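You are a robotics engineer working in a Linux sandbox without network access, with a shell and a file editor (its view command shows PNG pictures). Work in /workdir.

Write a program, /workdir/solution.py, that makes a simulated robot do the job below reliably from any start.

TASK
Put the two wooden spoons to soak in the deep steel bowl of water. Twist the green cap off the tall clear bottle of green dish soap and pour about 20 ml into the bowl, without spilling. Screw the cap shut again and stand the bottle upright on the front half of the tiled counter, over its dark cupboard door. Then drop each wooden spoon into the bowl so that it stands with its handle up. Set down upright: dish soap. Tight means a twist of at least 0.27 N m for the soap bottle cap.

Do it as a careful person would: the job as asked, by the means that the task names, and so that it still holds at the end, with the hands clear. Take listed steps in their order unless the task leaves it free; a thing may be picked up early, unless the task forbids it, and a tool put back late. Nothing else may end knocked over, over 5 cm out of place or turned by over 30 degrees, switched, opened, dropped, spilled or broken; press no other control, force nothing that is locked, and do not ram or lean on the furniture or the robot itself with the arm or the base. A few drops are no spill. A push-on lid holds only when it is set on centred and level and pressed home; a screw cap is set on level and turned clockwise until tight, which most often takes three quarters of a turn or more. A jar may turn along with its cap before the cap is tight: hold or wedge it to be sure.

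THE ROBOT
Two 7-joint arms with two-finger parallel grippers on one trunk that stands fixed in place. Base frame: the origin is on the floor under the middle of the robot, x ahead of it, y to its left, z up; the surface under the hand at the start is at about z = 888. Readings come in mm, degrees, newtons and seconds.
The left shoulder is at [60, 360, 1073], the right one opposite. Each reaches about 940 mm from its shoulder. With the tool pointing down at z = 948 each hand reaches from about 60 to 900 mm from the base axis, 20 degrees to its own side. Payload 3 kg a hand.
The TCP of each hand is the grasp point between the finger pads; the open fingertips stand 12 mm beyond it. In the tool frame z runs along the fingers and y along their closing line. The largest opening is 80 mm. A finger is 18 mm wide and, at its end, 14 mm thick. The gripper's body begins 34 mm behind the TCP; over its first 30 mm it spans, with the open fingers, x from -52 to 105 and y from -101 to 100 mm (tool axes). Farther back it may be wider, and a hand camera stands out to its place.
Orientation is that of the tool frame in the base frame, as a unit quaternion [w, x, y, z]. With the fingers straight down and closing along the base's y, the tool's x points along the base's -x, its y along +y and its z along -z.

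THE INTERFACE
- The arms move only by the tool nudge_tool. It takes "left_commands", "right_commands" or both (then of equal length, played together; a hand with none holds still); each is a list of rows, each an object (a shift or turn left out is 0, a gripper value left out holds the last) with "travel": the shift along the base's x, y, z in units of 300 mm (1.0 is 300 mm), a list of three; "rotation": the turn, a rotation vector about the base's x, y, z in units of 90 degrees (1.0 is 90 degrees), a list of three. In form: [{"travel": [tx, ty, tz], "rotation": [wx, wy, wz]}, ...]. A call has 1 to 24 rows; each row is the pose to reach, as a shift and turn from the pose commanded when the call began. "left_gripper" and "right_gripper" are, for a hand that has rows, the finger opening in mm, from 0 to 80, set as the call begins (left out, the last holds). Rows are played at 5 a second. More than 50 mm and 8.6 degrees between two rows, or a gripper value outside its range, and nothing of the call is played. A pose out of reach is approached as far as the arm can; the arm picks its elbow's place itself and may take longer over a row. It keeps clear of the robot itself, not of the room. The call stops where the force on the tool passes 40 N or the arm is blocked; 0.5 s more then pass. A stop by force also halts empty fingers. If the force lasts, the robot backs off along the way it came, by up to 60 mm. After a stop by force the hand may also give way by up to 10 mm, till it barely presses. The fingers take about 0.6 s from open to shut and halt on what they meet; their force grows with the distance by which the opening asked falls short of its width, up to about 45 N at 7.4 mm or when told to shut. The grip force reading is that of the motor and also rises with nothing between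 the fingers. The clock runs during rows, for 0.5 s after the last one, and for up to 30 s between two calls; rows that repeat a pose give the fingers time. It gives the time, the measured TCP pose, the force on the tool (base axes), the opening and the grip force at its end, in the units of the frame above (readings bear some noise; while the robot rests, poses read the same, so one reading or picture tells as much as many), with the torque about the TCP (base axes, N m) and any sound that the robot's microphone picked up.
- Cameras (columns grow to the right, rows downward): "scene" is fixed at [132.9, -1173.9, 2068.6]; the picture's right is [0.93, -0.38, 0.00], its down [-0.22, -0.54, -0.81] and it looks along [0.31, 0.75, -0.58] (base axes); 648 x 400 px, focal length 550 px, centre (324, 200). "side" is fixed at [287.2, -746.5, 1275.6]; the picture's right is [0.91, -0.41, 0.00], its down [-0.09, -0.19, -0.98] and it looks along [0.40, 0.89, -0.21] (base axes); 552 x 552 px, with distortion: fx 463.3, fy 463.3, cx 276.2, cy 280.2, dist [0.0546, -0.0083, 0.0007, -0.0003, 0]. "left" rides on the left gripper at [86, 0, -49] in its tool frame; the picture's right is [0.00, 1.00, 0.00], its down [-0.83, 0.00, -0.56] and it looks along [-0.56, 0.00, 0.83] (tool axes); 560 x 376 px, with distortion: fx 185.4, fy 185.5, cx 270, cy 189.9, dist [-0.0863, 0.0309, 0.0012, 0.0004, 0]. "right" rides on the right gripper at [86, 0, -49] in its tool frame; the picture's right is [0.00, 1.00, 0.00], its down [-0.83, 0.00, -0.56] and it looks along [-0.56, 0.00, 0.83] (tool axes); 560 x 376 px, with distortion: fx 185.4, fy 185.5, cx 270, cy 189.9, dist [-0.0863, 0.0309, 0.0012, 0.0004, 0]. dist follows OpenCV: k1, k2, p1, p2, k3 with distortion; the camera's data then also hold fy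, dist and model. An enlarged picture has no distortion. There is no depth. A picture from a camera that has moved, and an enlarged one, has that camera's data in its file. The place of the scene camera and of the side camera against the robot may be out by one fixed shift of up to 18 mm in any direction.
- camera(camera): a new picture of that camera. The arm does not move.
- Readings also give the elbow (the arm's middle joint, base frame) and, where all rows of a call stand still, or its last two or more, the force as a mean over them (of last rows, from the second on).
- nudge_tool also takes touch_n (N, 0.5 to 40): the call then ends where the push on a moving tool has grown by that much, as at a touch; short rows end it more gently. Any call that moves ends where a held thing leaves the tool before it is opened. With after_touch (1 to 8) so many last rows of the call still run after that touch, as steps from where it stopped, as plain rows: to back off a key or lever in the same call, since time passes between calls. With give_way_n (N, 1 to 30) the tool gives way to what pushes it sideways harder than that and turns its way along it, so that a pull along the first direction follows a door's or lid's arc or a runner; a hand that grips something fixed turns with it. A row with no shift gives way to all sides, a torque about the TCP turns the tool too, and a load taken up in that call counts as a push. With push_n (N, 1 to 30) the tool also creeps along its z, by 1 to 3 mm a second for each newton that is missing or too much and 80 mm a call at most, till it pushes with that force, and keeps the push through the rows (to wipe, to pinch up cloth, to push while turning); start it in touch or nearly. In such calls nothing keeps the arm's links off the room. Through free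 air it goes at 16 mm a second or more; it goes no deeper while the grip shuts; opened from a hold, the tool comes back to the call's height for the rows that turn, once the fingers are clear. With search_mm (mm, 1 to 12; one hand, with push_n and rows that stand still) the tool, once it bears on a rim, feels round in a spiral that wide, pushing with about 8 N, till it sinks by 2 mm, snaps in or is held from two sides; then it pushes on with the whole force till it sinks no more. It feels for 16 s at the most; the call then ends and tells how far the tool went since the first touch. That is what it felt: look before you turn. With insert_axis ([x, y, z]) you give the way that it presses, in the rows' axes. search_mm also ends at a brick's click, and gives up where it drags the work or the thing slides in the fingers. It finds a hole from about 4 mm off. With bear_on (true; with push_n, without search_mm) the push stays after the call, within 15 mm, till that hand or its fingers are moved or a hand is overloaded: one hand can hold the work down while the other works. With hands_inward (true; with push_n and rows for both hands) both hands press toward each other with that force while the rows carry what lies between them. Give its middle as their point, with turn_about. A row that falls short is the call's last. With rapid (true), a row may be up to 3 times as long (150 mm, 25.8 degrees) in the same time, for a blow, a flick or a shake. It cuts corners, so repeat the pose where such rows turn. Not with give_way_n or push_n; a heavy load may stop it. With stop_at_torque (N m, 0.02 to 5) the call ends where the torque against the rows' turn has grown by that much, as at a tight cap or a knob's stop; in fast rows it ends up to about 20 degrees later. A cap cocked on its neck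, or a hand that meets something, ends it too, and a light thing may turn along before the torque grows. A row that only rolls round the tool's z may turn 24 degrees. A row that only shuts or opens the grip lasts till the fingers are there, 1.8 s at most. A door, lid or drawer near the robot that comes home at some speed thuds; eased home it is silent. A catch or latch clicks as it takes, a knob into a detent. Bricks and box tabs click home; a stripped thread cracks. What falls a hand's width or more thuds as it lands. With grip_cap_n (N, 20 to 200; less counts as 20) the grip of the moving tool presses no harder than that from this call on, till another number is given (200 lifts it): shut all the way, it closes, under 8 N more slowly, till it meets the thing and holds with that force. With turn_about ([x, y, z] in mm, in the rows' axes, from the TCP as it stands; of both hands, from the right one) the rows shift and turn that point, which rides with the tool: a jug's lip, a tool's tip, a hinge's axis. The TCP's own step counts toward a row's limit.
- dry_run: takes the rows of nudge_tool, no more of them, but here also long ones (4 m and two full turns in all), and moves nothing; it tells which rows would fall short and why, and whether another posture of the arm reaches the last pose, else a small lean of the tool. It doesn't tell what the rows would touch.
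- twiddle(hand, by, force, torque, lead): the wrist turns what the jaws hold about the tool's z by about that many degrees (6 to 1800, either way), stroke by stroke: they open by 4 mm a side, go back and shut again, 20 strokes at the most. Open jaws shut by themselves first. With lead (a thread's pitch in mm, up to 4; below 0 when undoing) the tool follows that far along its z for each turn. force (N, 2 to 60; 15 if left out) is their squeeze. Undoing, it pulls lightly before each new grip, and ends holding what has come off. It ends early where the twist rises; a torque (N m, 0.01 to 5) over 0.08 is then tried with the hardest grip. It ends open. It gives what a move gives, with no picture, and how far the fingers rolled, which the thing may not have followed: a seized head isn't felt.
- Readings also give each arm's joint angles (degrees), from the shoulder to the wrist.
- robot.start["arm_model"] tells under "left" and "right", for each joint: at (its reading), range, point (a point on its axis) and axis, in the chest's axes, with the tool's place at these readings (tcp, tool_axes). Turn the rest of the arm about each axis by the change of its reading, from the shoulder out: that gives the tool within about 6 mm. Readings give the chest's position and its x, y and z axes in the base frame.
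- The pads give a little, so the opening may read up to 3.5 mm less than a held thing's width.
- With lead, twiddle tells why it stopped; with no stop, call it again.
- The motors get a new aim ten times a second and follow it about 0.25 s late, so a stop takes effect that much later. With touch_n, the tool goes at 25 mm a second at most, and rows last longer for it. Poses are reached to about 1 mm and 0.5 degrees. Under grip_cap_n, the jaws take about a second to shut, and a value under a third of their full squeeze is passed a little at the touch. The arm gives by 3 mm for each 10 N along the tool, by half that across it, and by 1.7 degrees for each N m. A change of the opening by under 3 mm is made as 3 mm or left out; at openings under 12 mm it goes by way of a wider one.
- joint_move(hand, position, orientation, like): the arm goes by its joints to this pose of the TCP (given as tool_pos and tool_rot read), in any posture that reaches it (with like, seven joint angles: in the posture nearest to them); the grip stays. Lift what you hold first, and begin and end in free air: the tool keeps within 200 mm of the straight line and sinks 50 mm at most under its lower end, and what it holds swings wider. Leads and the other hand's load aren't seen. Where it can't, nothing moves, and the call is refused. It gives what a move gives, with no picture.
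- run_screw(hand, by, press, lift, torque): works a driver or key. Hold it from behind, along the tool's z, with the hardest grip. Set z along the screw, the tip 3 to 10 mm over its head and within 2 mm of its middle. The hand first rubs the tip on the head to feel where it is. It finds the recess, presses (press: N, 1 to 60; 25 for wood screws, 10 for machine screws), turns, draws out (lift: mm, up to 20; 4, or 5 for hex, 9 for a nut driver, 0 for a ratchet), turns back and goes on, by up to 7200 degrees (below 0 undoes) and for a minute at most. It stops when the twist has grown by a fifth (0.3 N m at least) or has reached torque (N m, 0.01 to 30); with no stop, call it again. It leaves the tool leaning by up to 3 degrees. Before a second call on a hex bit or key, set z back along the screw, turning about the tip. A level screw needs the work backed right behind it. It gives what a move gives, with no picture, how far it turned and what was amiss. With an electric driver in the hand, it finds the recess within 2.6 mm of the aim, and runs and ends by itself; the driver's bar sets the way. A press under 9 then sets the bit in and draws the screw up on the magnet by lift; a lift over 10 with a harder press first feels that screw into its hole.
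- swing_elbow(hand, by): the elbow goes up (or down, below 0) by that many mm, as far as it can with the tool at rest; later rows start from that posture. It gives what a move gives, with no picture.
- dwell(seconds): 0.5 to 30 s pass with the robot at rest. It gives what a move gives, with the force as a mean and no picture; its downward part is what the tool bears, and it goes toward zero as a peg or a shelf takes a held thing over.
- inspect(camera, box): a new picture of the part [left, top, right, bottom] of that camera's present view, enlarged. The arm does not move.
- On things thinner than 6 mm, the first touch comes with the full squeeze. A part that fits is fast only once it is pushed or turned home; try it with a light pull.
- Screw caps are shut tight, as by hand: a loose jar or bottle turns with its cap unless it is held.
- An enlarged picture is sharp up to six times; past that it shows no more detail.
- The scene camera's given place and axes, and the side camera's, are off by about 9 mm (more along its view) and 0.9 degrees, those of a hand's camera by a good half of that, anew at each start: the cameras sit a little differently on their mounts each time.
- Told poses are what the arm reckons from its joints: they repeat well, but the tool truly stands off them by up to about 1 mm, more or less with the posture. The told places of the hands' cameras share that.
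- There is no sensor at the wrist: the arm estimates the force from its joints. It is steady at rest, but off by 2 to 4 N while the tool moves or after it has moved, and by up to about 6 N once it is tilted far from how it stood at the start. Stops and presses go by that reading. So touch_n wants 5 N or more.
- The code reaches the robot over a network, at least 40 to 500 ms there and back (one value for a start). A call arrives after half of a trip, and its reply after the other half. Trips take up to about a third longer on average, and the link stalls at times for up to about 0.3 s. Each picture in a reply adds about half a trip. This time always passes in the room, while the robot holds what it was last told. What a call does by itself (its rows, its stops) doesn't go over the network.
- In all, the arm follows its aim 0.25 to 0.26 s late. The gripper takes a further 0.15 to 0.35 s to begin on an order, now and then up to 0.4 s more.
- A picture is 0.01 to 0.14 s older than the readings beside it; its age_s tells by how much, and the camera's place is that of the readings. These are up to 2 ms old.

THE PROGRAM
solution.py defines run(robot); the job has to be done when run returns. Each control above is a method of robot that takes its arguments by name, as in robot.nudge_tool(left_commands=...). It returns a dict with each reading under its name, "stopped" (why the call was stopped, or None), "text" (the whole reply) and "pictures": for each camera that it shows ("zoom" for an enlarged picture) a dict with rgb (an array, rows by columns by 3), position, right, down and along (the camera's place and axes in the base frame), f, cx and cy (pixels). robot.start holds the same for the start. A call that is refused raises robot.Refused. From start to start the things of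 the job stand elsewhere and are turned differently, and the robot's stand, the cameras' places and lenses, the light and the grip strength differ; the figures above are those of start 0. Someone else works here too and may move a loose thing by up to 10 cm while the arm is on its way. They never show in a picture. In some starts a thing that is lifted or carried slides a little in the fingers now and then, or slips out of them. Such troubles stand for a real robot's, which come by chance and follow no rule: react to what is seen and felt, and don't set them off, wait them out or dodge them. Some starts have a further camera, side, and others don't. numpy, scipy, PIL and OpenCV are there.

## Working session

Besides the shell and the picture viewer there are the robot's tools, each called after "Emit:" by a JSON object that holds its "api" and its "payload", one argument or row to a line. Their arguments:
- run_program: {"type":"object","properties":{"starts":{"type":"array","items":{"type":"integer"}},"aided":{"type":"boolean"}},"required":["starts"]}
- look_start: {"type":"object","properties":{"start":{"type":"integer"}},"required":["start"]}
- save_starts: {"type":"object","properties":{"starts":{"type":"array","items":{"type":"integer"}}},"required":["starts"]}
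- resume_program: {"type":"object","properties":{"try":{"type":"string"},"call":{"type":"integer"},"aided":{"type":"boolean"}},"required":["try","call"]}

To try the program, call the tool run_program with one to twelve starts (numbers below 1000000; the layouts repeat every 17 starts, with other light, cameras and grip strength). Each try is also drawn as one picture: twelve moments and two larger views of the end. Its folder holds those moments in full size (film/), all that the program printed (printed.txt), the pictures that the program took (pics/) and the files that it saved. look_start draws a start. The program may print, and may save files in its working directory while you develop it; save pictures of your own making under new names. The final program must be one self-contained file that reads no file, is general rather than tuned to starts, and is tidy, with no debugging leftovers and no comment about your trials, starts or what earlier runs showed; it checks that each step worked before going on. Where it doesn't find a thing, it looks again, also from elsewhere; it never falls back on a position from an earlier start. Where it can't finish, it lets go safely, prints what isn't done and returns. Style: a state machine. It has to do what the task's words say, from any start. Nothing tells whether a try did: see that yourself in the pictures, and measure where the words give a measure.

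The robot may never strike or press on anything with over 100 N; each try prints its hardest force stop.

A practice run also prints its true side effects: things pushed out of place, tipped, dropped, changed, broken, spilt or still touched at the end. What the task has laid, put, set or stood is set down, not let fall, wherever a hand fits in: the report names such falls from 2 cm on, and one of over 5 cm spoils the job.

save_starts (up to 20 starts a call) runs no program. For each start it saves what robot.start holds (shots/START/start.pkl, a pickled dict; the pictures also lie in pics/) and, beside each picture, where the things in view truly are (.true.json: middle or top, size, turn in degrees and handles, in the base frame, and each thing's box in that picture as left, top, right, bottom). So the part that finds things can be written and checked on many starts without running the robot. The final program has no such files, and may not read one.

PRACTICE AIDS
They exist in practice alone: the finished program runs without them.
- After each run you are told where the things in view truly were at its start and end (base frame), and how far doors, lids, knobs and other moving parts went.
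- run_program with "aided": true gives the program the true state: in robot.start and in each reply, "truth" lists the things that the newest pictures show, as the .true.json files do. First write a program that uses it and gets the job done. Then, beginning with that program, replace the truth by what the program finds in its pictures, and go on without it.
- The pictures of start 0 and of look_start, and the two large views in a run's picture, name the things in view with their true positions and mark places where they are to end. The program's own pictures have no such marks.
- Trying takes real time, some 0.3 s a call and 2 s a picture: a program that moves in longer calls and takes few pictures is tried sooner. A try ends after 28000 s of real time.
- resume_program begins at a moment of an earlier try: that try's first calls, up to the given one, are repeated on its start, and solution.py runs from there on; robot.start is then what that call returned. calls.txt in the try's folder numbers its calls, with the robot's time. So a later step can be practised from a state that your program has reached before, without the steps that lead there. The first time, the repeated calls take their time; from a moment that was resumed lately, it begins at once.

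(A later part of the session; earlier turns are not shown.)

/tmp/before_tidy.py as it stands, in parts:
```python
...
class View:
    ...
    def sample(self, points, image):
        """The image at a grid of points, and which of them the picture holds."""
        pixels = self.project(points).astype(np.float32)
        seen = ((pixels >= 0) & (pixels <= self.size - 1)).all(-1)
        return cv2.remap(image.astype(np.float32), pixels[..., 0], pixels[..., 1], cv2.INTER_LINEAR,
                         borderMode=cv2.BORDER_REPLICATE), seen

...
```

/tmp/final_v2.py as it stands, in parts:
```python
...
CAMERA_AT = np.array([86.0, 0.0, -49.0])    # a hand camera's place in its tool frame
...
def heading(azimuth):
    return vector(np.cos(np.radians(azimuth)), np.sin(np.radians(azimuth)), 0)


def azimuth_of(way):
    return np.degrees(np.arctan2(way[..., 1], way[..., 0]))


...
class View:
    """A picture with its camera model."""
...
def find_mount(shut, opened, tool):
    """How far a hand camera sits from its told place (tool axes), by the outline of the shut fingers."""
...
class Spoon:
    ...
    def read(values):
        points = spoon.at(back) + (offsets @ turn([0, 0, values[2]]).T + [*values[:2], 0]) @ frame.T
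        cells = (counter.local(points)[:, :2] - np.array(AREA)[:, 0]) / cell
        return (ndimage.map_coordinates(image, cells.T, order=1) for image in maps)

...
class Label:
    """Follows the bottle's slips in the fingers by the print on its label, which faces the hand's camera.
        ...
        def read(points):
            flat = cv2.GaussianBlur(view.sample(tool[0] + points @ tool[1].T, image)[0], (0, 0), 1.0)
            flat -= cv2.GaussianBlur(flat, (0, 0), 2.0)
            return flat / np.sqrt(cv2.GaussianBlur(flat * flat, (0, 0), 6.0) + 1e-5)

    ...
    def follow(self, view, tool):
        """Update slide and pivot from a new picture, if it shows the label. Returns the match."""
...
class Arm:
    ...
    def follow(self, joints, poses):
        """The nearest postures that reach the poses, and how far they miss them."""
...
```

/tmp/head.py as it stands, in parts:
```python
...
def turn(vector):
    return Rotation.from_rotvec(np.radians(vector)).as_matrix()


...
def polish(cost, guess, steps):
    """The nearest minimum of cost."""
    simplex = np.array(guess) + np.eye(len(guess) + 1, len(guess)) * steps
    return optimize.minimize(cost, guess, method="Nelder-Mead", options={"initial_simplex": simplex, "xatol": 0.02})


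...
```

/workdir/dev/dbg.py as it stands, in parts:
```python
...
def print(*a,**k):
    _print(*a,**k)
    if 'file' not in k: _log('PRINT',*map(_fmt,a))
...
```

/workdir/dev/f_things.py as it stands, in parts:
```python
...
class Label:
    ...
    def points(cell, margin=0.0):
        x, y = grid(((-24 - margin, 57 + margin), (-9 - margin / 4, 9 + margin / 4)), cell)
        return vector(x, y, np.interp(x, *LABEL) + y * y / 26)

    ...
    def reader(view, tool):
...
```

```bash
cd /workdir && cat dev/f_things.py
```

```text
# ---------------------------------------------------------------- finding the bottle and the bowl

CAP_RADIUS, CAP_LOW, CAP_HIGH = 15.2, 252.5, 267.5    # heights are over the bottle's foot
OVAL = 0.61                                           # the bottle's depth to its width
POOL = np.array([(1.2, 31, 20.8), (8.4, 38.4, 25.4),  # the soap's outline: height, half width, half depth
                 (25, 37.3, 22.8), (100, 31, 19)])
SOAP_PER_ML = 930.0                                   # cubic mm within that outline for each ml
LABEL = ([-25, -12, 0, 20, 40, 60], [-23.2, -20.2, -19.0, -20.6, -22.8, -24.5])    # its x and z in the tool frame
RIM_RADIUS, BOWL_DEPTH = 97.7, 146.0
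RING = heading(np.arange(0, 360, 5))


def greenness(view):
    """Above 0 where a picture is greener than the tiles and not blue, grey or white."""
    red, green, blue = np.moveaxis(view.colours(), -1, 0)
    return green - red - 0.43 * np.maximum(blue - red, -0.1) - np.maximum(blue - red - 0.45, 0)


def best_place(centre, reach, cell, score):
    """The place in a level square round centre that scores highest, and its score."""
    x, y = grid([(-reach, reach + cell / 2)] * 2, cell)
    places = centre + vector(x, y, 0).reshape(-1, 1, 3)
    scores = score(places)
    return places[np.argmax(scores), 0], float(scores.max())


def find_foot(views, centre, reach):
    """Where all the views see green soap just over the counter."""
    images = [np.clip(greenness(view) / 0.1, -1, 1.5) for view in views]
    disc = np.concatenate([RING[::9] * 7, RING[::6] * 17]) + 8 * UP

    def score(places):
        samples = [view.sample(places + disc, image) for view, image in zip(views, images)]
        return np.prod([np.maximum((green * seen).mean(1), 0) for green, seen in samples], 0) ** (1 / len(views))

    foot, match = best_place(at_height(centre, TOP), reach, 4.0, score)
    return foot if match > 0.4 else None


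def find_cap(view, foot, reach):
    """Fit the cap's outline. Returns the point under it at the height of foot, and the match."""
    image = np.clip(greenness(view) / 0.12, 0, 1)
    away = (RING @ (foot - view.eye) > 0)[:, None]
    edge = RING * CAP_RADIUS + UP * np.where(away, CAP_HIGH, CAP_LOW)
    match = 0.0
    for reach, cell, gap in ((reach, 2.0, 3.0), (4.0, 0.25, 0.8)):
        def score(places):
            (inner, seen), (outer, _) = (view.sample(places + edge + RING * side, image) for side in (-gap, gap))
            return ((inner - outer) * seen).mean(1)

        foot, match = best_place(foot, reach, cell, score)
    return foot, match


def find_front(view, foot, yaw):
    """Which end of the bottle's width the cap's flap points to: yaw or its opposite. The label is on the other."""
    far = yaw if heading(yaw) @ (foot - view.eye) > 0 else yaw + 180
    x, y = grid(((21, 26), (-3, 3.1)), 1.0)
    green = view.sample(foot + vector(x, y, CAP_HIGH + 5) @ turn([0, 0, far]).T, greenness(view))[0]
    return far if (green > 0.06).mean() > 0.4 else far + 180


def oval(yaw):
    return (RING * [1, OVAL, 1]) @ turn([0, 0, yaw]).T


def find_yaw(view, foot):
    """The direction of the bottle's width, by the outline of its soap seen from above."""
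    image = np.clip(greenness(view) / 0.07, 0, 1)
    matches = []
    for yaw in range(0, 180, 2):
        ring = oval(yaw)
        heights = np.where(ring @ (foot - view.eye) > 0, 16, 4)[:, None] * UP

        def score(places):
            inner, outer = (view.sample(places + ring * size + heights, image)[0] for size in (35, 43))
            return (inner - outer).mean(1)

        matches.append(best_place(foot, 9.0, 1.5, score)[1])
    weights = np.maximum(matches - 0.9 * np.max(matches), 0) + 1e-9
    return azimuth_of(weights @ heading(np.arange(0, 360, 4))) / 2, max(matches)


class Bowl:
    def __init__(self, centre, tilt):
        self.centre, self.axes = centre, turn([*tilt, 0])
        self.bottom = centre - BOWL_DEPTH * self.axes[:, 2]

    def rim(self, radius=RIM_RADIUS):
        return self.centre + radius * RING @ self.axes.T


def find_bowl(view, counter):
    """Fit a circle to the bowl's rim, a thin bright line in the sink."""
    middle = counter.place(*np.mean(SINK, 1), 22)
    pixel = norm(view.eye - middle) / view.lens[0, 0]
    size = int(9 / pixel) | 1
    ridge = cv2.morphologyEx(view.colours()[..., 1], cv2.MORPH_TOPHAT, np.ones((size, size)))
    ridge = cv2.GaussianBlur(np.minimum(ridge / 0.4, 1), (0, 0), 1.5 / pixel)

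    def score(rims):
        return view.sample(rims, ridge)[0].mean(1)

    best = (0.0,)
    for height in (-10, 0, 10):
        for tilt in ((0, 0), (8, 0), (-8, 0), (0, 8), (0, -8)):
            ring = Bowl(np.zeros(3), tilt).rim()
            centre, match = best_place(middle + height * UP, 70, 3.0, lambda places: score(places + ring))
            best = max(best, (match, *centre, *tilt))
    fit = polish(lambda values: -score(Bowl(values[:3], values[3:]).rim()[None])[0], best[1:], 2)
    return Bowl(fit.x[:3], fit.x[3:]), -fit.fun


def leaning_spoon(bowl, side, offset, aside=0.0):
    """A spoon that leans on the rim at this side of the bowl, its tip offset toward that side and aside."""
    out, across = (heading(azimuth) @ bowl.axes.T for azimuth in (side, side + 90))
    tip = bowl.bottom + np.asarray(offset)[..., None] * out + np.asarray(aside)[..., None] * across
    way = tip - (bowl.centre + (RIM_RADIUS - HANDLE / 2) * out)
    return Spoon(tip, way / norm(way)[..., None])


def find_standing(view, bowl):
    """Up to two spoons that lean on the rim, by their handles: lines of warmer colour that end as a spoon does."""
    spoons = leaning_spoon(bowl, *choices(np.arange(0, 360, 2), np.arange(-48, 9, 8), np.arange(-40, 41, 5)))
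    distances = np.arange(110, SPOON - 5, 6)
    points = spoons.tip[:, None] - distances[:, None] * spoons.way[:, None]
    (red, _, blue), sight = np.moveaxis(view.colours(), -1, 0), points - view.eye
    aside = np.cross(sight / norm(sight)[..., None], spoons.way[:, None])
    lengths = 6 * norm(aside)    # as they appear
    aside /= norm(aside)[..., None]
    left, *on, right = (view.sample(points + mm * aside, red - blue)[0] for mm in (-11, -2, 2, 11))
    on = np.minimum(*on)
    contrast = (np.clip((on - np.maximum(left, right)) / 0.08, 0, 1)    # one side may be the other handle
                + np.clip((on - np.minimum(left, right)) / 0.08, 0, 1) * (on > 0.05)) / 2
    depth = (bowl.centre - points) @ bowl.axes[:, 2]
    through_rim = points + sight * (depth / (sight @ bowl.axes[:, 2]))[..., None]
    lengths *= (depth <= 0) | (norm(through_rim - bowl.centre) < RIM_RADIUS - 5)
    found = []
    for _ in range(2):
        matches = ((contrast - 0.4) * lengths).sum(1) / 100
        best = np.argmax(matches)
        if matches[best] < 0.22:
            break
        found.append(Spoon(spoons.tip[best], spoons.way[best], matches[best]))
        normal = np.cross(spoons.tip[best] - view.eye, spoons.way[best])
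        contrast = np.where(abs(sight @ normal) / norm(normal) > 10, contrast, 0.3)
    return found


def pool_size(height):
    return np.array([np.interp(height, POOL[:, 0], POOL[:, i]) for i in (1, 2)])


def soap_volume(level):
    area = np.pi * pool_size(np.linspace(POOL[0, 0], level, 100)).prod(0).mean()
    return float(area * (level - POOL[0, 0]) / SOAP_PER_ML)


def find_soap(view, foot, azimuth):
    """Fit the outline of the soap in the standing bottle.

    Returns its volume, how far it lies from foot toward azimuth, and the misfit.
    """
    green = cv2.GaussianBlur(greenness(view), (0, 0), 1.0)
    green -= np.median(green)
    labels, count = ndimage.label(ndimage.binary_opening(green > 0.07, iterations=3))
    if not count:
        return None, None, np.inf
    soap = labels == 1 + np.argmax(np.bincount(labels.ravel())[1:])
    ways = RING[:, :2].T
    seen = (np.argwhere(soap)[:, ::-1] @ ways).max(0)
    pixel = norm(view.eye - foot) / view.lens[0, 0]

    def misfit(values):
        level, ahead, up, size, twist = values
        rings = [RING * [*pool_size(z), 0] + z * UP for z in (POOL[0, 0], min(level, POOL[1, 0]), level)]
        shape = size * np.concatenate(rings) @ turn([0, 0, azimuth + twist]).T
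        outline = view.project(foot + shape + ahead * heading(azimuth) + up * UP)
        return np.r_[((outline @ ways).max(0) - seen) * pixel, 0.1 * twist, 30 * (size - 1)]

    fit = optimize.least_squares(misfit, [15, 0, 0, 1, 0], loss="soft_l1", f_scale=0.3)
    return soap_volume(fit.x[0]), fit.x[1], float(abs(fit.fun).mean())


class Label:
    """Follows the bottle's slips in the fingers by the print on its label, which faces the hand's camera.

    The slide is in the tool's axes; the pivot is the angle by which the bottle tips further than the hand.
    """

    def __init__(self, view, tool):
        self.slide, self.pivot = np.zeros(3), 0.0
        read = self.reader(view, tool)
        self.coarse, self.fine = (read(self.points(cell)) for cell in (0.8, 0.4))

    @staticmethod
    def points(cell, margin=0.0):
        x, y = grid(((-24 - margin, 57 + margin), (-9 - margin / 4, 9 + margin / 4)), cell)
        return vector(x, y, np.interp(x, *LABEL) + y * y / 26)

    @staticmethod
    def reader(view, tool):
        image = view.colours()[..., 0]

        def read(points):
            flat = cv2.GaussianBlur(view.sample(tool[0] + points @ tool[1].T, image)[0], (0, 0), 1.0)
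            flat -= cv2.GaussianBlur(flat, (0, 0), 2.0)
            return flat / np.sqrt(cv2.GaussianBlur(flat * flat, (0, 0), 6.0) + 1e-5)

        return read

    def follow(self, view, tool):
        """Update slide and pivot from a new picture, if it shows the label. Returns the match."""
        read, points, wide = self.reader(view, tool), self.points(0.4), self.points(0.8, 6.4)

        def mismatch(values):
            return -np.corrcoef(read(points @ turn([0, -values[3], 0]).T + values[:3]).ravel(), self.fine.ravel())[0, 1]

        def guesses(along):
            for pivot, depth in zip(*choices(self.pivot + np.arange(-9, 9.1, 0.6), np.arange(-4, 6.1, 0.4))):
                axes, slide = turn([0, -pivot, 0]), self.slide + [along, 0, depth]
                match = cv2.matchTemplate(read(wide @ axes.T + slide), self.coarse, cv2.TM_CCOEFF_NORMED)
                i, j = np.unravel_index(np.argmax(match), match.shape)
                yield match[i, j], *(slide + axes @ [0.8 * i - 6.4, 0.8 * j - 1.6, 0]), pivot

        fit = polish(mismatch, [*self.slide, self.pivot], 0.3)
        if -fit.fun < 0.45 or abs(fit.x[3] - self.pivot) > 0.35 or norm(fit.x[:3] - self.slide) > 1.1:
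            for along in (0, -11, 11, -22, 22):
                fits = [polish(mismatch, guess[1:], 0.3) for guess in sorted(guesses(along))[-4:]]
                fit = min(fit, *fits, key=lambda fit: fit.fun)
                if -fit.fun > 0.45:
                    break
        if -fit.fun > 0.35:
            self.slide, self.pivot = fit.x[:3], fit.x[3]
        return -fit.fun
```

```bash
cd /workdir; cat dev/dbg.py; cat dev/dose.py; cat runs/048_start140008/pics/104_zoom.json; cat runs/048_start140008/pics/103_right.json 2>/dev/null; ls runs/048_start140008/pics | sed -n 40,90p | tr '\n' ' '
```

```text
import pickle,time,sys,json,types
np.set_printoptions(precision=1,suppress=True,linewidth=200)
def _log(*a):
    with open('log.txt','a') as f: print(*a,file=f)
_print=print
def print(*a,**k):
    _print(*a,**k)
    if 'file' not in k: _log('PRINT',*map(_fmt,a))
def _fmt(x):
    if isinstance(x,(tuple,list)): return '('+', '.join(_fmt(y) for y in x)+')'
    if isinstance(x,(float,np.floating)): return '%.2f'%x
    if isinstance(x,Spoon): return 'Spoon%s az %.0f p %.0f m %.2f'%(x.at(149.5),azimuth_of(x.way),np.degrees(np.arcsin(-x.way[2])),x.match)
    if isinstance(x,Bowl): return 'Bowl%s%s'%(x.centre,turn_of(x.axes)[:2])
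    if isinstance(x,Counter): return 'Counter%s %.1f'%(x.origin,x.yaw)
    if isinstance(x,dict): return ' '.join(f'{k}={_fmt(x[k])}' for k in ('state','hand','spoon','merit','back','flip','rake','side','gap','lift','draw','put') if k in x)
    return str(x)
class _P(pickle.Pickler):
    def reducer_override(s,o):
        if type(o).__name__ in ('Job','Rig','Eyes','View','Planner','Arm','Counter','Bowl','Spoon','Label'):
            d=dict(o.__dict__); d.pop('robot',None)
            if 'rgb' in d: d['rgb']=None
            for k in ('now','start'):
                if k in d: d[k]={a:b for a,b in d[k].items() if a!='pictures'}
            return (types.SimpleNamespace,(),dict(d,_cls=type(o).__name__))
        return NotImplemented
def _save(job,name,f):
    with open(f,'wb') as h: _P(h).dump((name,job))
def _revive(o,seen):
    if id(o) in seen: return seen[id(o)]
    if isinstance(o,types.SimpleNamespace):
        c=globals()[o._cls]; r=seen[id(o)]=c.__new__(c); r.__dict__={k:_revive(v,seen) for k,v in o.__dict__.items()}; return r
    if isinstance(o,dict): return {k:_revive(v,seen) for k,v in o.items()}
    if isinstance(o,(list,tuple)): return type(o)(_revive(v,seen) for v in o)
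    return o
def _load(data,robot=None):
    name,job=_revive(pickle.loads(data),{})
    if robot: job.rig.robot,job.rig.now=robot,robot.start
    return name,job
def _hook():
    n=[0,0]; last={}; call=Rig.call; view=Eyes.view
    def call2(self,name,**a):
        n[0]+=1; r=call(self,name,**a)
        if name not in ('camera','inspect'):
            h=a.get('hand') or ('left' if 'left_commands' in a else 'right')
            txt=' | '.join(l for l in r['text'].split('\n') if not l.startswith(('left_','right_','chest','clock')))
            _log(n[0],'t%.0f'%r['clock'],name[:5],h[0]+str(len(a.get(h+'_commands',''))),{k:v for k,v in a.items() if 'commands' not in k and k!='hand'} or '',self.pose(h),'F',np.array(r[h+'_ft_force']),'w',r[h+'_grip_width'],'q',np.round(r[h+'_joint angles']).astype(int).tolist(),txt if r['stopped'] or name=='twiddle' or len(txt)>75 else '')
        if 'truth' in r:
            cur={}
            for t in r['truth']:
                if 'centre' in t and any(w in t['name'] for w in ('soap bottle','spoon','bowl')):
                    key=t['name'][-6:].strip(); v=([int(c) for c in t['centre']],int(t.get('yaw') or 0),int(t.get('tilt') or 0))
                    cur.setdefault(key,[]).append(v)
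            ch=[(k,v) for k,vs in cur.items() for v in vs if v not in last.get(k,[])]
            last.update(cur)
            if ch: _log('   truth',*ch)
        return r
    def view2(self,hand,pic):
        v=view(self,hand,pic); f=sys._getframe(2)
        while f.f_code.co_name.startswith('<'): f=f.f_back
        name='v%03d_%s_%s'%(n[0],hand[0],f.f_code.co_name); pickle.dump((v.__dict__,self.rig.pose(hand),{k:x for k,x in self.rig.now.items() if k not in('pictures','arm_model')}),open(name+'.pkl','wb')); _log(n[0],name)
        return v
    Rig.call=call2; Eyes.view=view2
    def wrapf(name):
        f=globals()[name]
        def g(*a,**k):
            t=time.time(); r=f(*a,**k); _log('   ',name,_fmt(r),'%.1fs'%(time.time()-t)); return r
        globals()[name]=g
    for name in list(globals()):
        if name.startswith(('find_','plan_')) and name!='plan_step': wrapf(name)
    fo=Label.follow
    def follow(self,*a):
        t=time.time(); r=fo(self,*a); _log('    label',_fmt((self.slide,self.pivot,r)),'%.1fs'%(time.time()-t)); return r
    Label.follow=follow
    def wraps(name):
        f=getattr(Job,name)
        def g(self,*a,**k):
            _log('=====',name,n[0])
            _save(self,name,'state_%03d.pkl'%n[0])
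            return f(self,*a,**k)
        setattr(Job,name,g)
    for name in list(REMEDIES)[1:]:
        if hasattr(Job,name): wraps(name)
if 'NOHOOK' not in globals(): _hook()
import glob,re,sys,numpy as np
for f in sorted(sum((glob.glob(f'runs/{a}*/log.txt') for a in sys.argv[1:]),[])):
    ev=[]; L=open(f).read().split('\n')
    for i,l in enumerate(L):
        if l.startswith('===== bring_back'):
            k=[x for x in L[i-3:i] if ' nudge r' in x]; ev.append('n%d'%(int(re.search(r'nudge r(\d+)',k[-1])[1])-11) if k else 'B')
        elif 'find_soap' in l:
            m=re.search(r'\(([\d.]+)',l)
            if m: ev.append('%.1f'%float(m[1]))
        elif l.strip().startswith('label'):
            m=re.search(r'\], (-?[\d.]+),',l); e=('p%.0f'%float(m[1])).replace('p-0','p0')
            if ev[-1]!=e: ev.append(e)
    print(f[5:-8],' '.join(ev))
{"position": [639.9, 209.8, 1100.9], "right": [0.9869, -0.1614, -0.004], "down": [-0.0856, -0.5016, -0.8608], "along": [0.1369, 0.8499, -0.5088], "f": 414.3, "cx": 325.3, "cy": -65.2, "age_s": 0.023}036_zoom.png 038_zoom.json 038_zoom.png 042_zoom.json 042_zoom.png 054_zoom.json 054_zoom.png 055_zoom.json 055_zoom.png 059_zoom.json 059_zoom.png 061_zoom.json 061_zoom.png 065_zoom.json 065_zoom.png 068_zoom.json 068_zoom.png 073_zoom.json 073_zoom.png 080_zoom.json 080_zoom.png 084_zoom.json 084_zoom.png 087_zoom.json 087_zoom.png 091_zoom.json 091_zoom.png 093_zoom.json 093_zoom.png 096_zoom.json 096_zoom.png 101_zoom.json 101_zoom.png 104_zoom.json 104_zoom.png 106_zoom.json 106_zoom.png 110_zoom.json 110_zoom.png 114_zoom.json 114_zoom.png 117_zoom.json 117_zoom.png 120_zoom.json 120_zoom.png 135_zoom.json 135_zoom.png 138_zoom.json 138_zoom.png 148_zoom.json 148_zoom.png 
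```

```bash
cd /workdir && cat > dev/replay.py <<'EOF'
# replays the label and level readings of a final-build run from its saved pictures: python3 dev/replay.py RUNDIR
import sys,json,glob,os
exec(open('runs/final_v2.py').read())
np.set_printoptions(precision=1,suppress=True)
D=sys.argv[1]
def pic(f):
    p=json.load(open(f[:-4]+'.json')); p['rgb']=cv2.imread(f)[...,::-1]; return p
FAC=np.array([[0,1,0],[-0.829,0,-0.559],[-0.559,0,0.829]])
def tool(p):
    cam=np.array([p['right'],p['down'],p['along']]); ax=Rotation.from_matrix((np.linalg.inv(FAC)@cam).T).as_matrix()
    return np.array(p['position'])-ax@CAMERA_AT,ax
zs=sorted(glob.glob(D+'/pics/*_zoom.png'))
mount={}
for h,(a,b) in zip(('right','left'),((0,1),(2,3))):
    pa,pb=pic(zs[a]),pic(zs[b]); mount[h],m=find_mount(View(pa),View(pb),tool(pa)); print(h,mount[h],round(m,2))
L=None
for f in zs:
    p=pic(f); t,ax=tool(p); yaw=azimuth_of(ax[:,1])-90; lean=np.degrees(np.arctan2(ax[:,2]@heading(yaw),-ax[2,2]))
    if abs(lean)<40 and L is None: continue
    if p['cy']<-0 and abs(p['f']-414)<60 or '-a' in sys.argv:
        v=View(p,ax@mount['right'])
        if L is None: L=Label(v,(t,ax)); print(os.path.basename(f),t,round(yaw),round(lean,1),'ref'); continue
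        m=L.follow(v,(t,ax)); print(os.path.basename(f),t,round(yaw),round(lean,1),'slide',L.slide,'pivot %.2f match %.2f'%(L.pivot,m))
EOF
python3 - <<'EOF'
import json,glob
for f in sorted(glob.glob('/workdir/runs/048_start140008/pics/*_zoom.json'))[18:36]:
    p=json.load(open(f)); print(f[-13:],p['position'],p['along'],p['f'],p['cx'],p['cy'])
EOF
```

```text
065_zoom.json [589.5, 333.3, 1274.0] [0.3959, -0.4013, -0.8259] 600.0 283.3 201.0
068_zoom.json [589.5, 332.0, 1199.5] [0.3984, -0.3945, -0.828] 419.0 281.4 11.5
073_zoom.json [639.8, 217.0, 1074.3] [0.1368, 0.817, -0.5602] 414.3 325.3 -65.2
080_zoom.json [446.5, 343.3, 1022.7] [0.7679, -0.2674, -0.5821] 848.4 315.3 124.4
084_zoom.json [446.4, 344.2, 1043.2] [0.7627, -0.2713, -0.5871] 849.2 308.0 180.3
087_zoom.json [446.0, 343.7, 1063.5] [0.7657, -0.2666, -0.5854] 849.2 310.4 236.5
091_zoom.json [636.1, -258.6, 1148.3] [-0.0364, 0.0944, -0.9948] 174.0 266.2 190.3
093_zoom.json [754.2, -274.0, 1067.4] [0.147, -0.3859, -0.9108] 414.3 325.3 -65.2
096_zoom.json [756.4, -277.9, 1064.5] [0.145, -0.4039, -0.9032] 414.3 325.3 -65.2
101_zoom.json [640.3, 219.9, 1094.5] [0.1369, 0.8037, -0.579] 414.3 325.3 -65.2
104_zoom.json [639.9, 209.8, 1100.9] [0.1369, 0.8499, -0.5088] 414.3 325.3 -65.2
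106_zoom.json [639.5, 210.0, 1074.4] [0.1375, 0.8496, -0.5093] 414.3 325.3 -65.2
110_zoom.json [639.7, 215.8, 1073.9] [0.1428, 0.8175, -0.5579] 414.3 325.3 -65.2
114_zoom.json [446.2, 343.5, 1022.7] [0.7657, -0.2669, -0.5853] 848.4 313.1 124.4
117_zoom.json [446.1, 343.6, 1043.1] [0.7659, -0.2666, -0.5851] 849.2 310.4 180.3
120_zoom.json [446.4, 344.2, 1063.4] [0.764, -0.2715, -0.5853] 859.5 306.1 234.8
135_zoom.json [588.9, 333.0, 1274.4] [0.4004, -0.3973, -0.8257] 599.5 285.1 204.3
138_zoom.json [592.8, 331.1, 1198.6] [0.3941, -0.3952, -0.8298] 421.4 282.8 2.1
```

```bash
cd /workdir && sed -i "s/if p\['cy'\]<-0 and abs(p\['f'\]-414)<60 or '-a' in sys.argv:/if L is None or (p['f'],p['cy'])==key:\n        key=(p['f'],p['cy'])/" dev/replay.py && python3 - <<'EOF'
s=open('/workdir/dev/replay.py').read()
s=s.replace("if abs(lean)<40 and L is None: continue","if L is None and not (abs(lean-90)<3 and abs(t[2]-988)<4): continue")
open('/workdir/dev/replay.py','w').write(s)
EOF
python3 dev/replay.py runs/048_start140008; python3 dev/dose.py 046 047
```

```text
right [-3.   0.2  9.8] 0.84
left [-2.2 -0.4  3.5] 0.72Traceback (most recent call last):
  File "/workdir/dev/dose.py", line 6, in <module>
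    k=[x for x in L[i-3:i] if ' nudge r' in x]; ev.append('n%d'%(int(re.search(r'nudge r(\d+)',k[-1])[1])-11) if k else 'B')
                                                                     ~~~~~~~~~~~~~~~~~~~~~~~~~~~~~~~~^^^
TypeError: 'NoneType' object is not subscriptable
```

```bash
cd /workdir && sed -i 's/abs(lean-90)<3/abs(abs(lean)-90)<3/' dev/replay.py && python3 dev/replay.py runs/048_start140008; sed -i "s/if ' nudge r' in x\]/if re.search(r' nudge r\\\\d',x)]/" dev/dose.py; python3 dev/dose.py 046 047; cat dev/h_ways.py
```

```text
right [-3.   0.2  9.8] 0.84
left [-2.2 -0.4  3.5] 0.72
073_zoom.png [647.9 265.2 988.2] -99 -89.9 ref
093_zoom.png [ 781.  -345.8 1004.7] -70 -9.6 slide [ 5.5  0.7 -1.1] pivot -1.38 match 0.38
096_zoom.png [ 782.7 -351.1 1003.2] -70 -8.6 slide [ 5.2  0.7 -1.1] pivot -1.35 match 0.39
101_zoom.png [ 648.3  266.1 1007.3] -100 -88.6 slide [-4.8  0.3  1.2] pivot 3.58 match 0.84
104_zoom.png [ 648.3  263.2 1018. ] -99 -93.4 slide [-4.7  0.3  1.2] pivot 3.56 match 0.85
106_zoom.png [648.  263.3 991.4] -99 -93.4 slide [-4.7  0.3  1.2] pivot 3.58 match 0.85
110_zoom.png [648.3 264.2 988. ] -100 -90.1 slide [-0.4  1.1 -0.2] pivot -0.13 match 0.67
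046_start31014 61.0 60.4 60.6 p0 B p5 36.2 35.8 34.7
046_start31015 59.4 59.3 59.1 p0 B p0 38.3
046_start52005 58.8 58.7 58.5 p0 B p0 p1 39.8
046_start52009 60.3 60.2 60.1 p-3 B p-3 42.6 43.0 42.6
047_start1024 58.8 58.9 59.5 p0 n4 p0 44.1 p0 n2 p0 40.5
047_start1031 59.4 59.6 60.9 p0 n4 p0 44.1 p0 n2 p0 40.7
047_start1032 60.3 60.4 60.0 p0 n4 p0 45.2 p0 n2 p0 40.8
047_start1033 60.1 59.8 60.2 p0 n4 p0 44.3 p0 n2 p3 41.1
047_start1034 58.9 59.1 59.5 p0 n4 p1 42.3 42.6 p0 n2 p7 35.2 34.8 34.5
047_start1036 60.1 61.0 60.9 p0 n4 p0 45.9 p0 n2 p0 41.9
047_start31014 59.2 59.5 59.6 p0 n4 p0 42.9 p0 n2 p0 39.6
047_start52009 59.1 59.5 60.0 p1 n4 p1 44.8 p-1 n2 p0 40.6


# ---------------------------------------------------------------- the ways that the job needs

WAIST, SHORT = 100.0, 8.0           # the bottle is held this high, the TCP this far short of its axis
LIP = np.array([162.0, 0.0, 20.0])  # the lower edge of its mouth in the tool frame
BOTTLE_BALLS = np.array([(x, 0, SHORT, r) for x, r in ((-65, 42), (0, 34), (60, 37), (110, 30), (150, 15))], float)
CAP_GRIP = 262.0


def route(ways, target, **options):
    """Extend the ways to a pose, straight or by way of higher ground nearer the robot."""
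    ways.note(target=np.broadcast_to(target, (len(ways), 5)))
    ways.turn_to(ways["target"][:, 3])
    ways.branch(level=(0, 1130, 1240, 1340), nearer=(0, 150))
    ways.note(target=pose_at(ways["target"][:, :3], ways["yaw"], ways["target"][:, 4]))
    for name, end in (("up", "pose"), ("over", "target")):
        via = ways[end].copy()
        via[:, 0] -= ways["nearer"] * (name == "over")
        via[:, 2] = np.maximum(via[:, 2], ways["level"])
        ways.go(name, via, **options)
    ways.go("end", ways["target"], **options)
    ways.rank(-ways["level"] / 8000 - ways["nearer"] / 1000, len(ways))


def carry_ways(planner, foot, place, twist):
    """The left hand, from over the bottle, takes it by the cap to a place and turns it by twist."""
    ways = planner.ways("left")
    ways.branch(share=(0, 0.5, 1))
    yaw = ways["pose"][:, 3] - ways["share"] * twist
    ways.note(first=yaw, last=yaw + twist)
    for name, point, height, yaw in (("hover", foot, 45, "first"), ("grip", foot, 0, "first"),
                                     ("put", place, 0, "last"), ("off", place, 75, "last")):
        ways.go(name, pose_at(point + (CAP_GRIP + height) * UP, ways[yaw]), ignore=("bottle",))
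    ways.rank(-ways["share"] / 10, 1)
    return ways


def hold_ways(ways, foot, azimuth):
    """The right hand comes level to the bottle's waist."""
    ways.note(foot=foot, azimuth=azimuth)
    ways.turn_to(ways["azimuth"] - 180)
    for name, back, height, lean in (("high", 230, 230, -50), ("before", 85, WAIST, -90), ("hold", SHORT, WAIST, -90)):
        point = ways["foot"] - back * heading(ways["azimuth"]) + height * UP
        ways.go(name, pose_at(point, ways["yaw"], lean), ignore=("bottle", "other hand"))


def pour_pose(lip, yaw, tilt):
    return carrying(LIP, lip, yaw, tilt - 90)


def pour_ways(ways, bowl, ignore=()):
    """The held bottle goes up, over to the bowl, and tips about its lip."""
    ways.branch(aim=np.arange(80, 125, 10))
    ways.note(load=np.tile(BOTTLE_BALLS, (len(ways), 1, 1)),
              yaw=ways["pose"][:, 3] + wrap(ways["aim"] - 180 - ways["pose"][:, 3]),
              lip=bowl.centre - 15 * heading(ways["aim"]) + [-15, 0, 60])
    options = {"load": "load", "ignore": ("bottle", *ignore), "spare": ("basin", "bowl", "flat spoons")}
    ways.go("lifted", moved(ways["pose"], 50 * UP), **options)
    for name, shift, tilt in (("away", (-100, 150, 250), 20), ("near", (-125, 30, 170), 50),
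                              ("ready", (0, 0, 40), 80), ("level", (0, 0, 0), 92), ("tipped", (0, 0, 0), 112)):
        ways.go(name, pour_pose(ways["lip"] + shift, ways["yaw"], tilt), **options)


def gauge_poses(foot, azimuth):
    """Poses from which the left camera sees the soap's level, the best first."""
    rise, aside, distance, aim = choices((30, 38, 46), (10, 25, 40), (300, 250), (0, 6))
    yaw = azimuth - 90 - aside
    slope = np.radians(rise)[:, None]
    distance = np.maximum(distance[:, None], 197 / np.cos(slope))    # nearer, the hand would brush the neck
    eye = foot + distance * (np.sin(slope) * UP - np.cos(slope) * heading(yaw))
    return carrying(CAMERA_AT, eye + 10 * UP, yaw, 56 - rise - aim)


def gauge_ways(planner, foot, azimuth, ignore=()):
    """The left hand goes from over the bottle to where it can read the level."""
    ways, poses = planner.ways("left"), gauge_poses(foot, azimuth)
    ways.go("above", pose_at(foot + (CAP_GRIP + 60) * UP, ways["pose"][0, 3]), ignore=ignore)
    ways.branch(index=np.arange(len(poses)))
    ways.turn_to(poses[ways["index"], 3])
    ways.note(gauge=pose_at(poses[ways["index"], :3], ways["yaw"], poses[ways["index"], 4]))
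    ways.go("aside", pose_at(at_height(ways["gauge"], foot[2] + CAP_GRIP + 40), ways["yaw"]), ignore=ignore)
    ways.go("gauge", ways["gauge"], ignore=ignore)
    ways.rank(-ways["index"] / 30, 1)
    return ways


def free_places(counter, spoons):
    """Places over the cupboard door that are clear of the spoons, and how well each keeps out of the arms' way."""
    x, y = choices(np.arange(-70, 71, 20), np.arange(-50, 91, 20))
    places, clear = counter.place(x, y), np.ones(len(x), bool)
    for spoon in spoons:
        clear &= spatial.distance.cdist(places, spoon.at(np.linspace(0, SPOON, 30))).min(1) > 70
    return places[clear], (y - 0.5 * x)[clear] / 200


def plan_work(planner, bowl, spoons):
    """Choose where and how turned the bottle stands while it is open. Returns its foot and azimuth."""
    ways, (places, worth) = planner.ways("right"), free_places(planner.counter, spoons)
    ways.branch(index=np.arange(len(places)), azimuth=np.arange(50, 95, 10))
    hold_ways(ways, places[ways["index"]], ways["azimuth"])
    ways.rank(0.5 * worth[ways["index"]], 120)
    pour_ways(ways, bowl, ("other hand",))
    ways.rank(0.5 * worth[ways["index"]], len(ways))
    best = (-np.inf, None, None)
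    ways.best_of_each("index")
    for i in range(min(len(ways), 30)):
        gauge = gauge_ways(planner, ways["foot"][i], ways["azimuth"][i], ("other hand", "bottle"))
        if len(gauge):
            merit = min(ways["merit"][i], gauge["merit"][0]) + 0.5 * worth[ways["index"][i]] - gauge["index"][0] / 30
            if merit > best[0]:
                best = (merit, ways["foot"][i], ways["azimuth"][i])
        if best[0] > ways["merit"][i] + 0.5 * worth[ways["index"][i]] - 0.1:
            break
    if best[1] is None:
        raise Trouble("there is no place where both hands can work on the bottle")
    return best[1:]
```

```bash
cd /workdir && cat > /tmp/r1.py <<'EOF'
import sys
sys.argv=['x','runs/048_start140008']
src=open('dev/replay.py').read().split('L=None\n')[0]
exec(src)
def vt(n):
    p=pic(f'{D}/pics/{n:03d}_zoom.png'); t,ax=tool(p); return View(p,ax@mount['right']),(t,ax)
L=Label(*vt(73))
ims=[]
for n in (73,93,96,101):
    v,t=vt(n); read=L.reader(v,t); pts=L.points(0.4)
    def mm(values): return -np.corrcoef(read(pts @ turn([0, -values[3], 0]).T + values[:3]).ravel(), L.fine.ravel())[0, 1]
    for g in ([0,0,0,0],[-4.8,.3,1.2,3.58],[5.5,.7,-1.1,-1.38]):
        f=polish(mm,g,0.3); print(n,g,'%.2f'%-mm(np.array(g,float)),'->',f.x,'%.2f'%-f.fun)
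    ims.append(cv2.resize(v.rgb[...,::-1],None,fx=.9,fy=.9)); print(v.rgb.shape)
cv2.imwrite('v/st.png',np.hstack(ims))
EOF
python3 /tmp/r1.py
```

```text
right [-3.   0.2  9.8] 0.84
left [-2.2 -0.4  3.5] 0.72
73 [0, 0, 0, 0] 1.00 -> [0. 0. 0. 0.] 1.00
73 [-4.8, 0.3, 1.2, 3.58] 0.31 -> [ 4.   0.  -0.4  0.6] 0.59
73 [5.5, 0.7, -1.1, -1.38] 0.22 -> [-0. -0.  0.  0.] 1.00
(375, 560, 3)
93 [0, 0, 0, 0] 0.25 -> [-0.3  0.4  0.  -0.2] 0.31
93 [-4.8, 0.3, 1.2, 3.58] 0.25 -> [-4.7  0.3  1.5  2.5] 0.33
93 [5.5, 0.7, -1.1, -1.38] 0.36 -> [ 5.6  0.8 -1.2 -1.4] 0.38
(375, 560, 3)
96 [0, 0, 0, 0] 0.25 -> [-0.3  0.4  0.  -0.2] 0.32
96 [-4.8, 0.3, 1.2, 3.58] 0.25 -> [-5.   0.3  1.6  2.5] 0.33
96 [5.5, 0.7, -1.1, -1.38] 0.37 -> [ 5.6  0.7 -1.2 -1.4] 0.39
(375, 560, 3)
101 [0, 0, 0, 0] 0.27 -> [-8.9  0.3  1.3  3.1] 0.56
101 [-4.8, 0.3, 1.2, 3.58] 0.84 -> [-4.8  0.3  1.2  3.6] 0.84
101 [5.5, 0.7, -1.1, -1.38] 0.15 -> [-9.   0.3  1.3  3.1] 0.56
(375, 560, 3)
```

View /workdir/v/st.png

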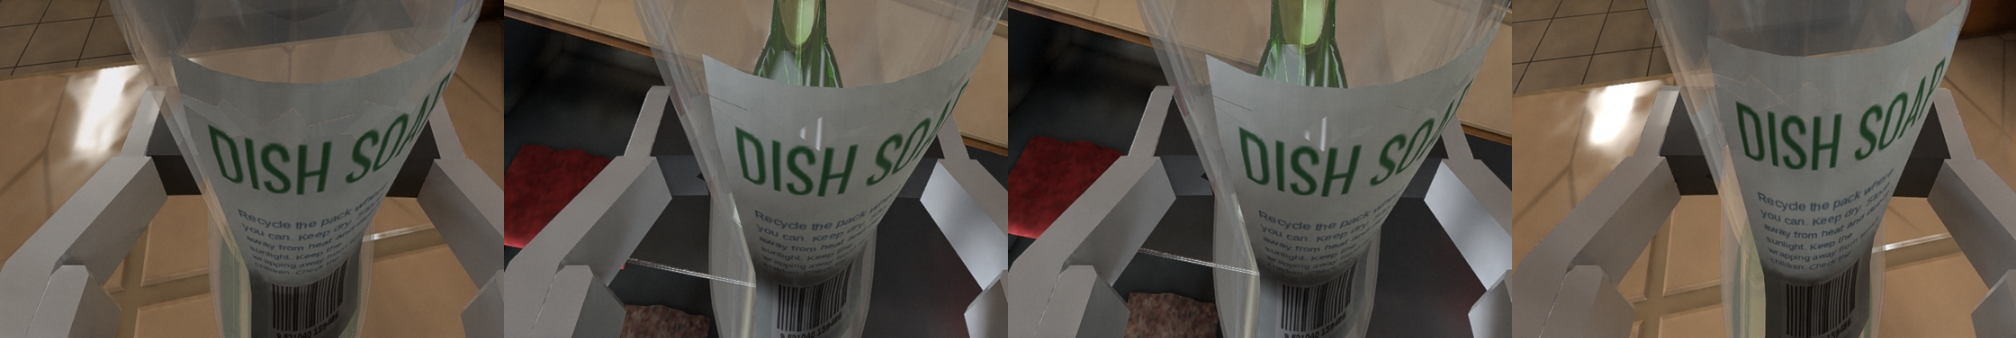

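```bash
cd /workdir && cat > /tmp/r2.py <<'EOF'
exec(open('/tmp/r1.py').read().split('ims=[]')[0])
v,t=vt(93); read=L.reader(v,t); pts=L.points(0.4)
def mm(values): return -np.corrcoef(read(pts @ turn([0, -values[3], 0]).T + values[:3]).ravel(), L.fine.ravel())[0, 1]
wide=L.points(0.8,16); res=[]
for pivot in np.arange(-12,12.1,.5):
    for depth in np.arange(-8,10,.4):
        axes=turn([0,-pivot,0]); slide=np.array([0,0,depth])
        m=cv2.matchTemplate(read(wide@axes.T+slide),L.coarse,cv2.TM_CCOEFF_NORMED); i,j=np.unravel_index(m.argmax(),m.shape)
        res.append((m[i,j],*(slide+axes@[.8*i-16,.8*j-4,0]),pivot))
res.sort(reverse=True)
for r in res[:8]:
    f=polish(mm,r[1:],.3); print(np.array(r),'%.2f'%r[0],f.x,'%.2f'%-f.fun)
best=polish(mm,res[0][1:],.3).x
def show(a): return cv2.resize(np.clip(128+50*a,0,255).astype(np.uint8),None,fx=4,fy=4)[::-1]
raw=lambda v,t,p: cv2.resize(np.clip(v.sample(t[0]+p@t[1].T,v.rgb)[0][...,::-1],0,255).astype(np.uint8),None,fx=4,fy=4)[::-1]
P=L.points(0.4,8)
row=[raw(*vt(73),P),raw(v,t,P),raw(v,t,P@turn([0,-best[3],0]).T+best[:3]),raw(*vt(101),P@turn([0,-3.58,0]).T+[-4.8,.3,1.2])]
cv2.imwrite('v/st.png',np.hstack(row))
EOF
python3 /tmp/r2.py
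```

```text
right [-3.   0.2  9.8] 0.84
left [-2.2 -0.4  3.5] 0.72
[ 0.4  2.4  0.8 -0.8 -0.5] 0.36 [ 2.3  1.1 -0.5 -0.6] 0.36
[ 0.4  3.2  0.8 -1.2  0. ] 0.36 [ 3.3  1.1 -0.7 -0.9] 0.36
[ 0.4  1.6  0.8 -0.8  0. ] 0.35 [ 1.5  1.3 -0.4 -0.4] 0.37
[ 0.3  0.8  0.8 -0.4 -0.5] 0.34 [ 1.   0.4 -0.2 -0.5] 0.31
[ 0.3  0.8  0.8 -0.4 -1. ] 0.34 [ 1.   0.4 -0.3 -0.5] 0.31
[ 0.3  2.4  0.  -1.2 -0.5] 0.34 [ 1.7  1.3 -0.4 -0.5] 0.37
[ 0.3 -1.6  0.   0.4  0. ] 0.34 [-1.8  0.4  0.3  0.1] 0.32
[ 0.3  4.   0.  -1.6 -0.5] 0.33 [ 3.3  1.1 -0.7 -0.9] 0.36
```

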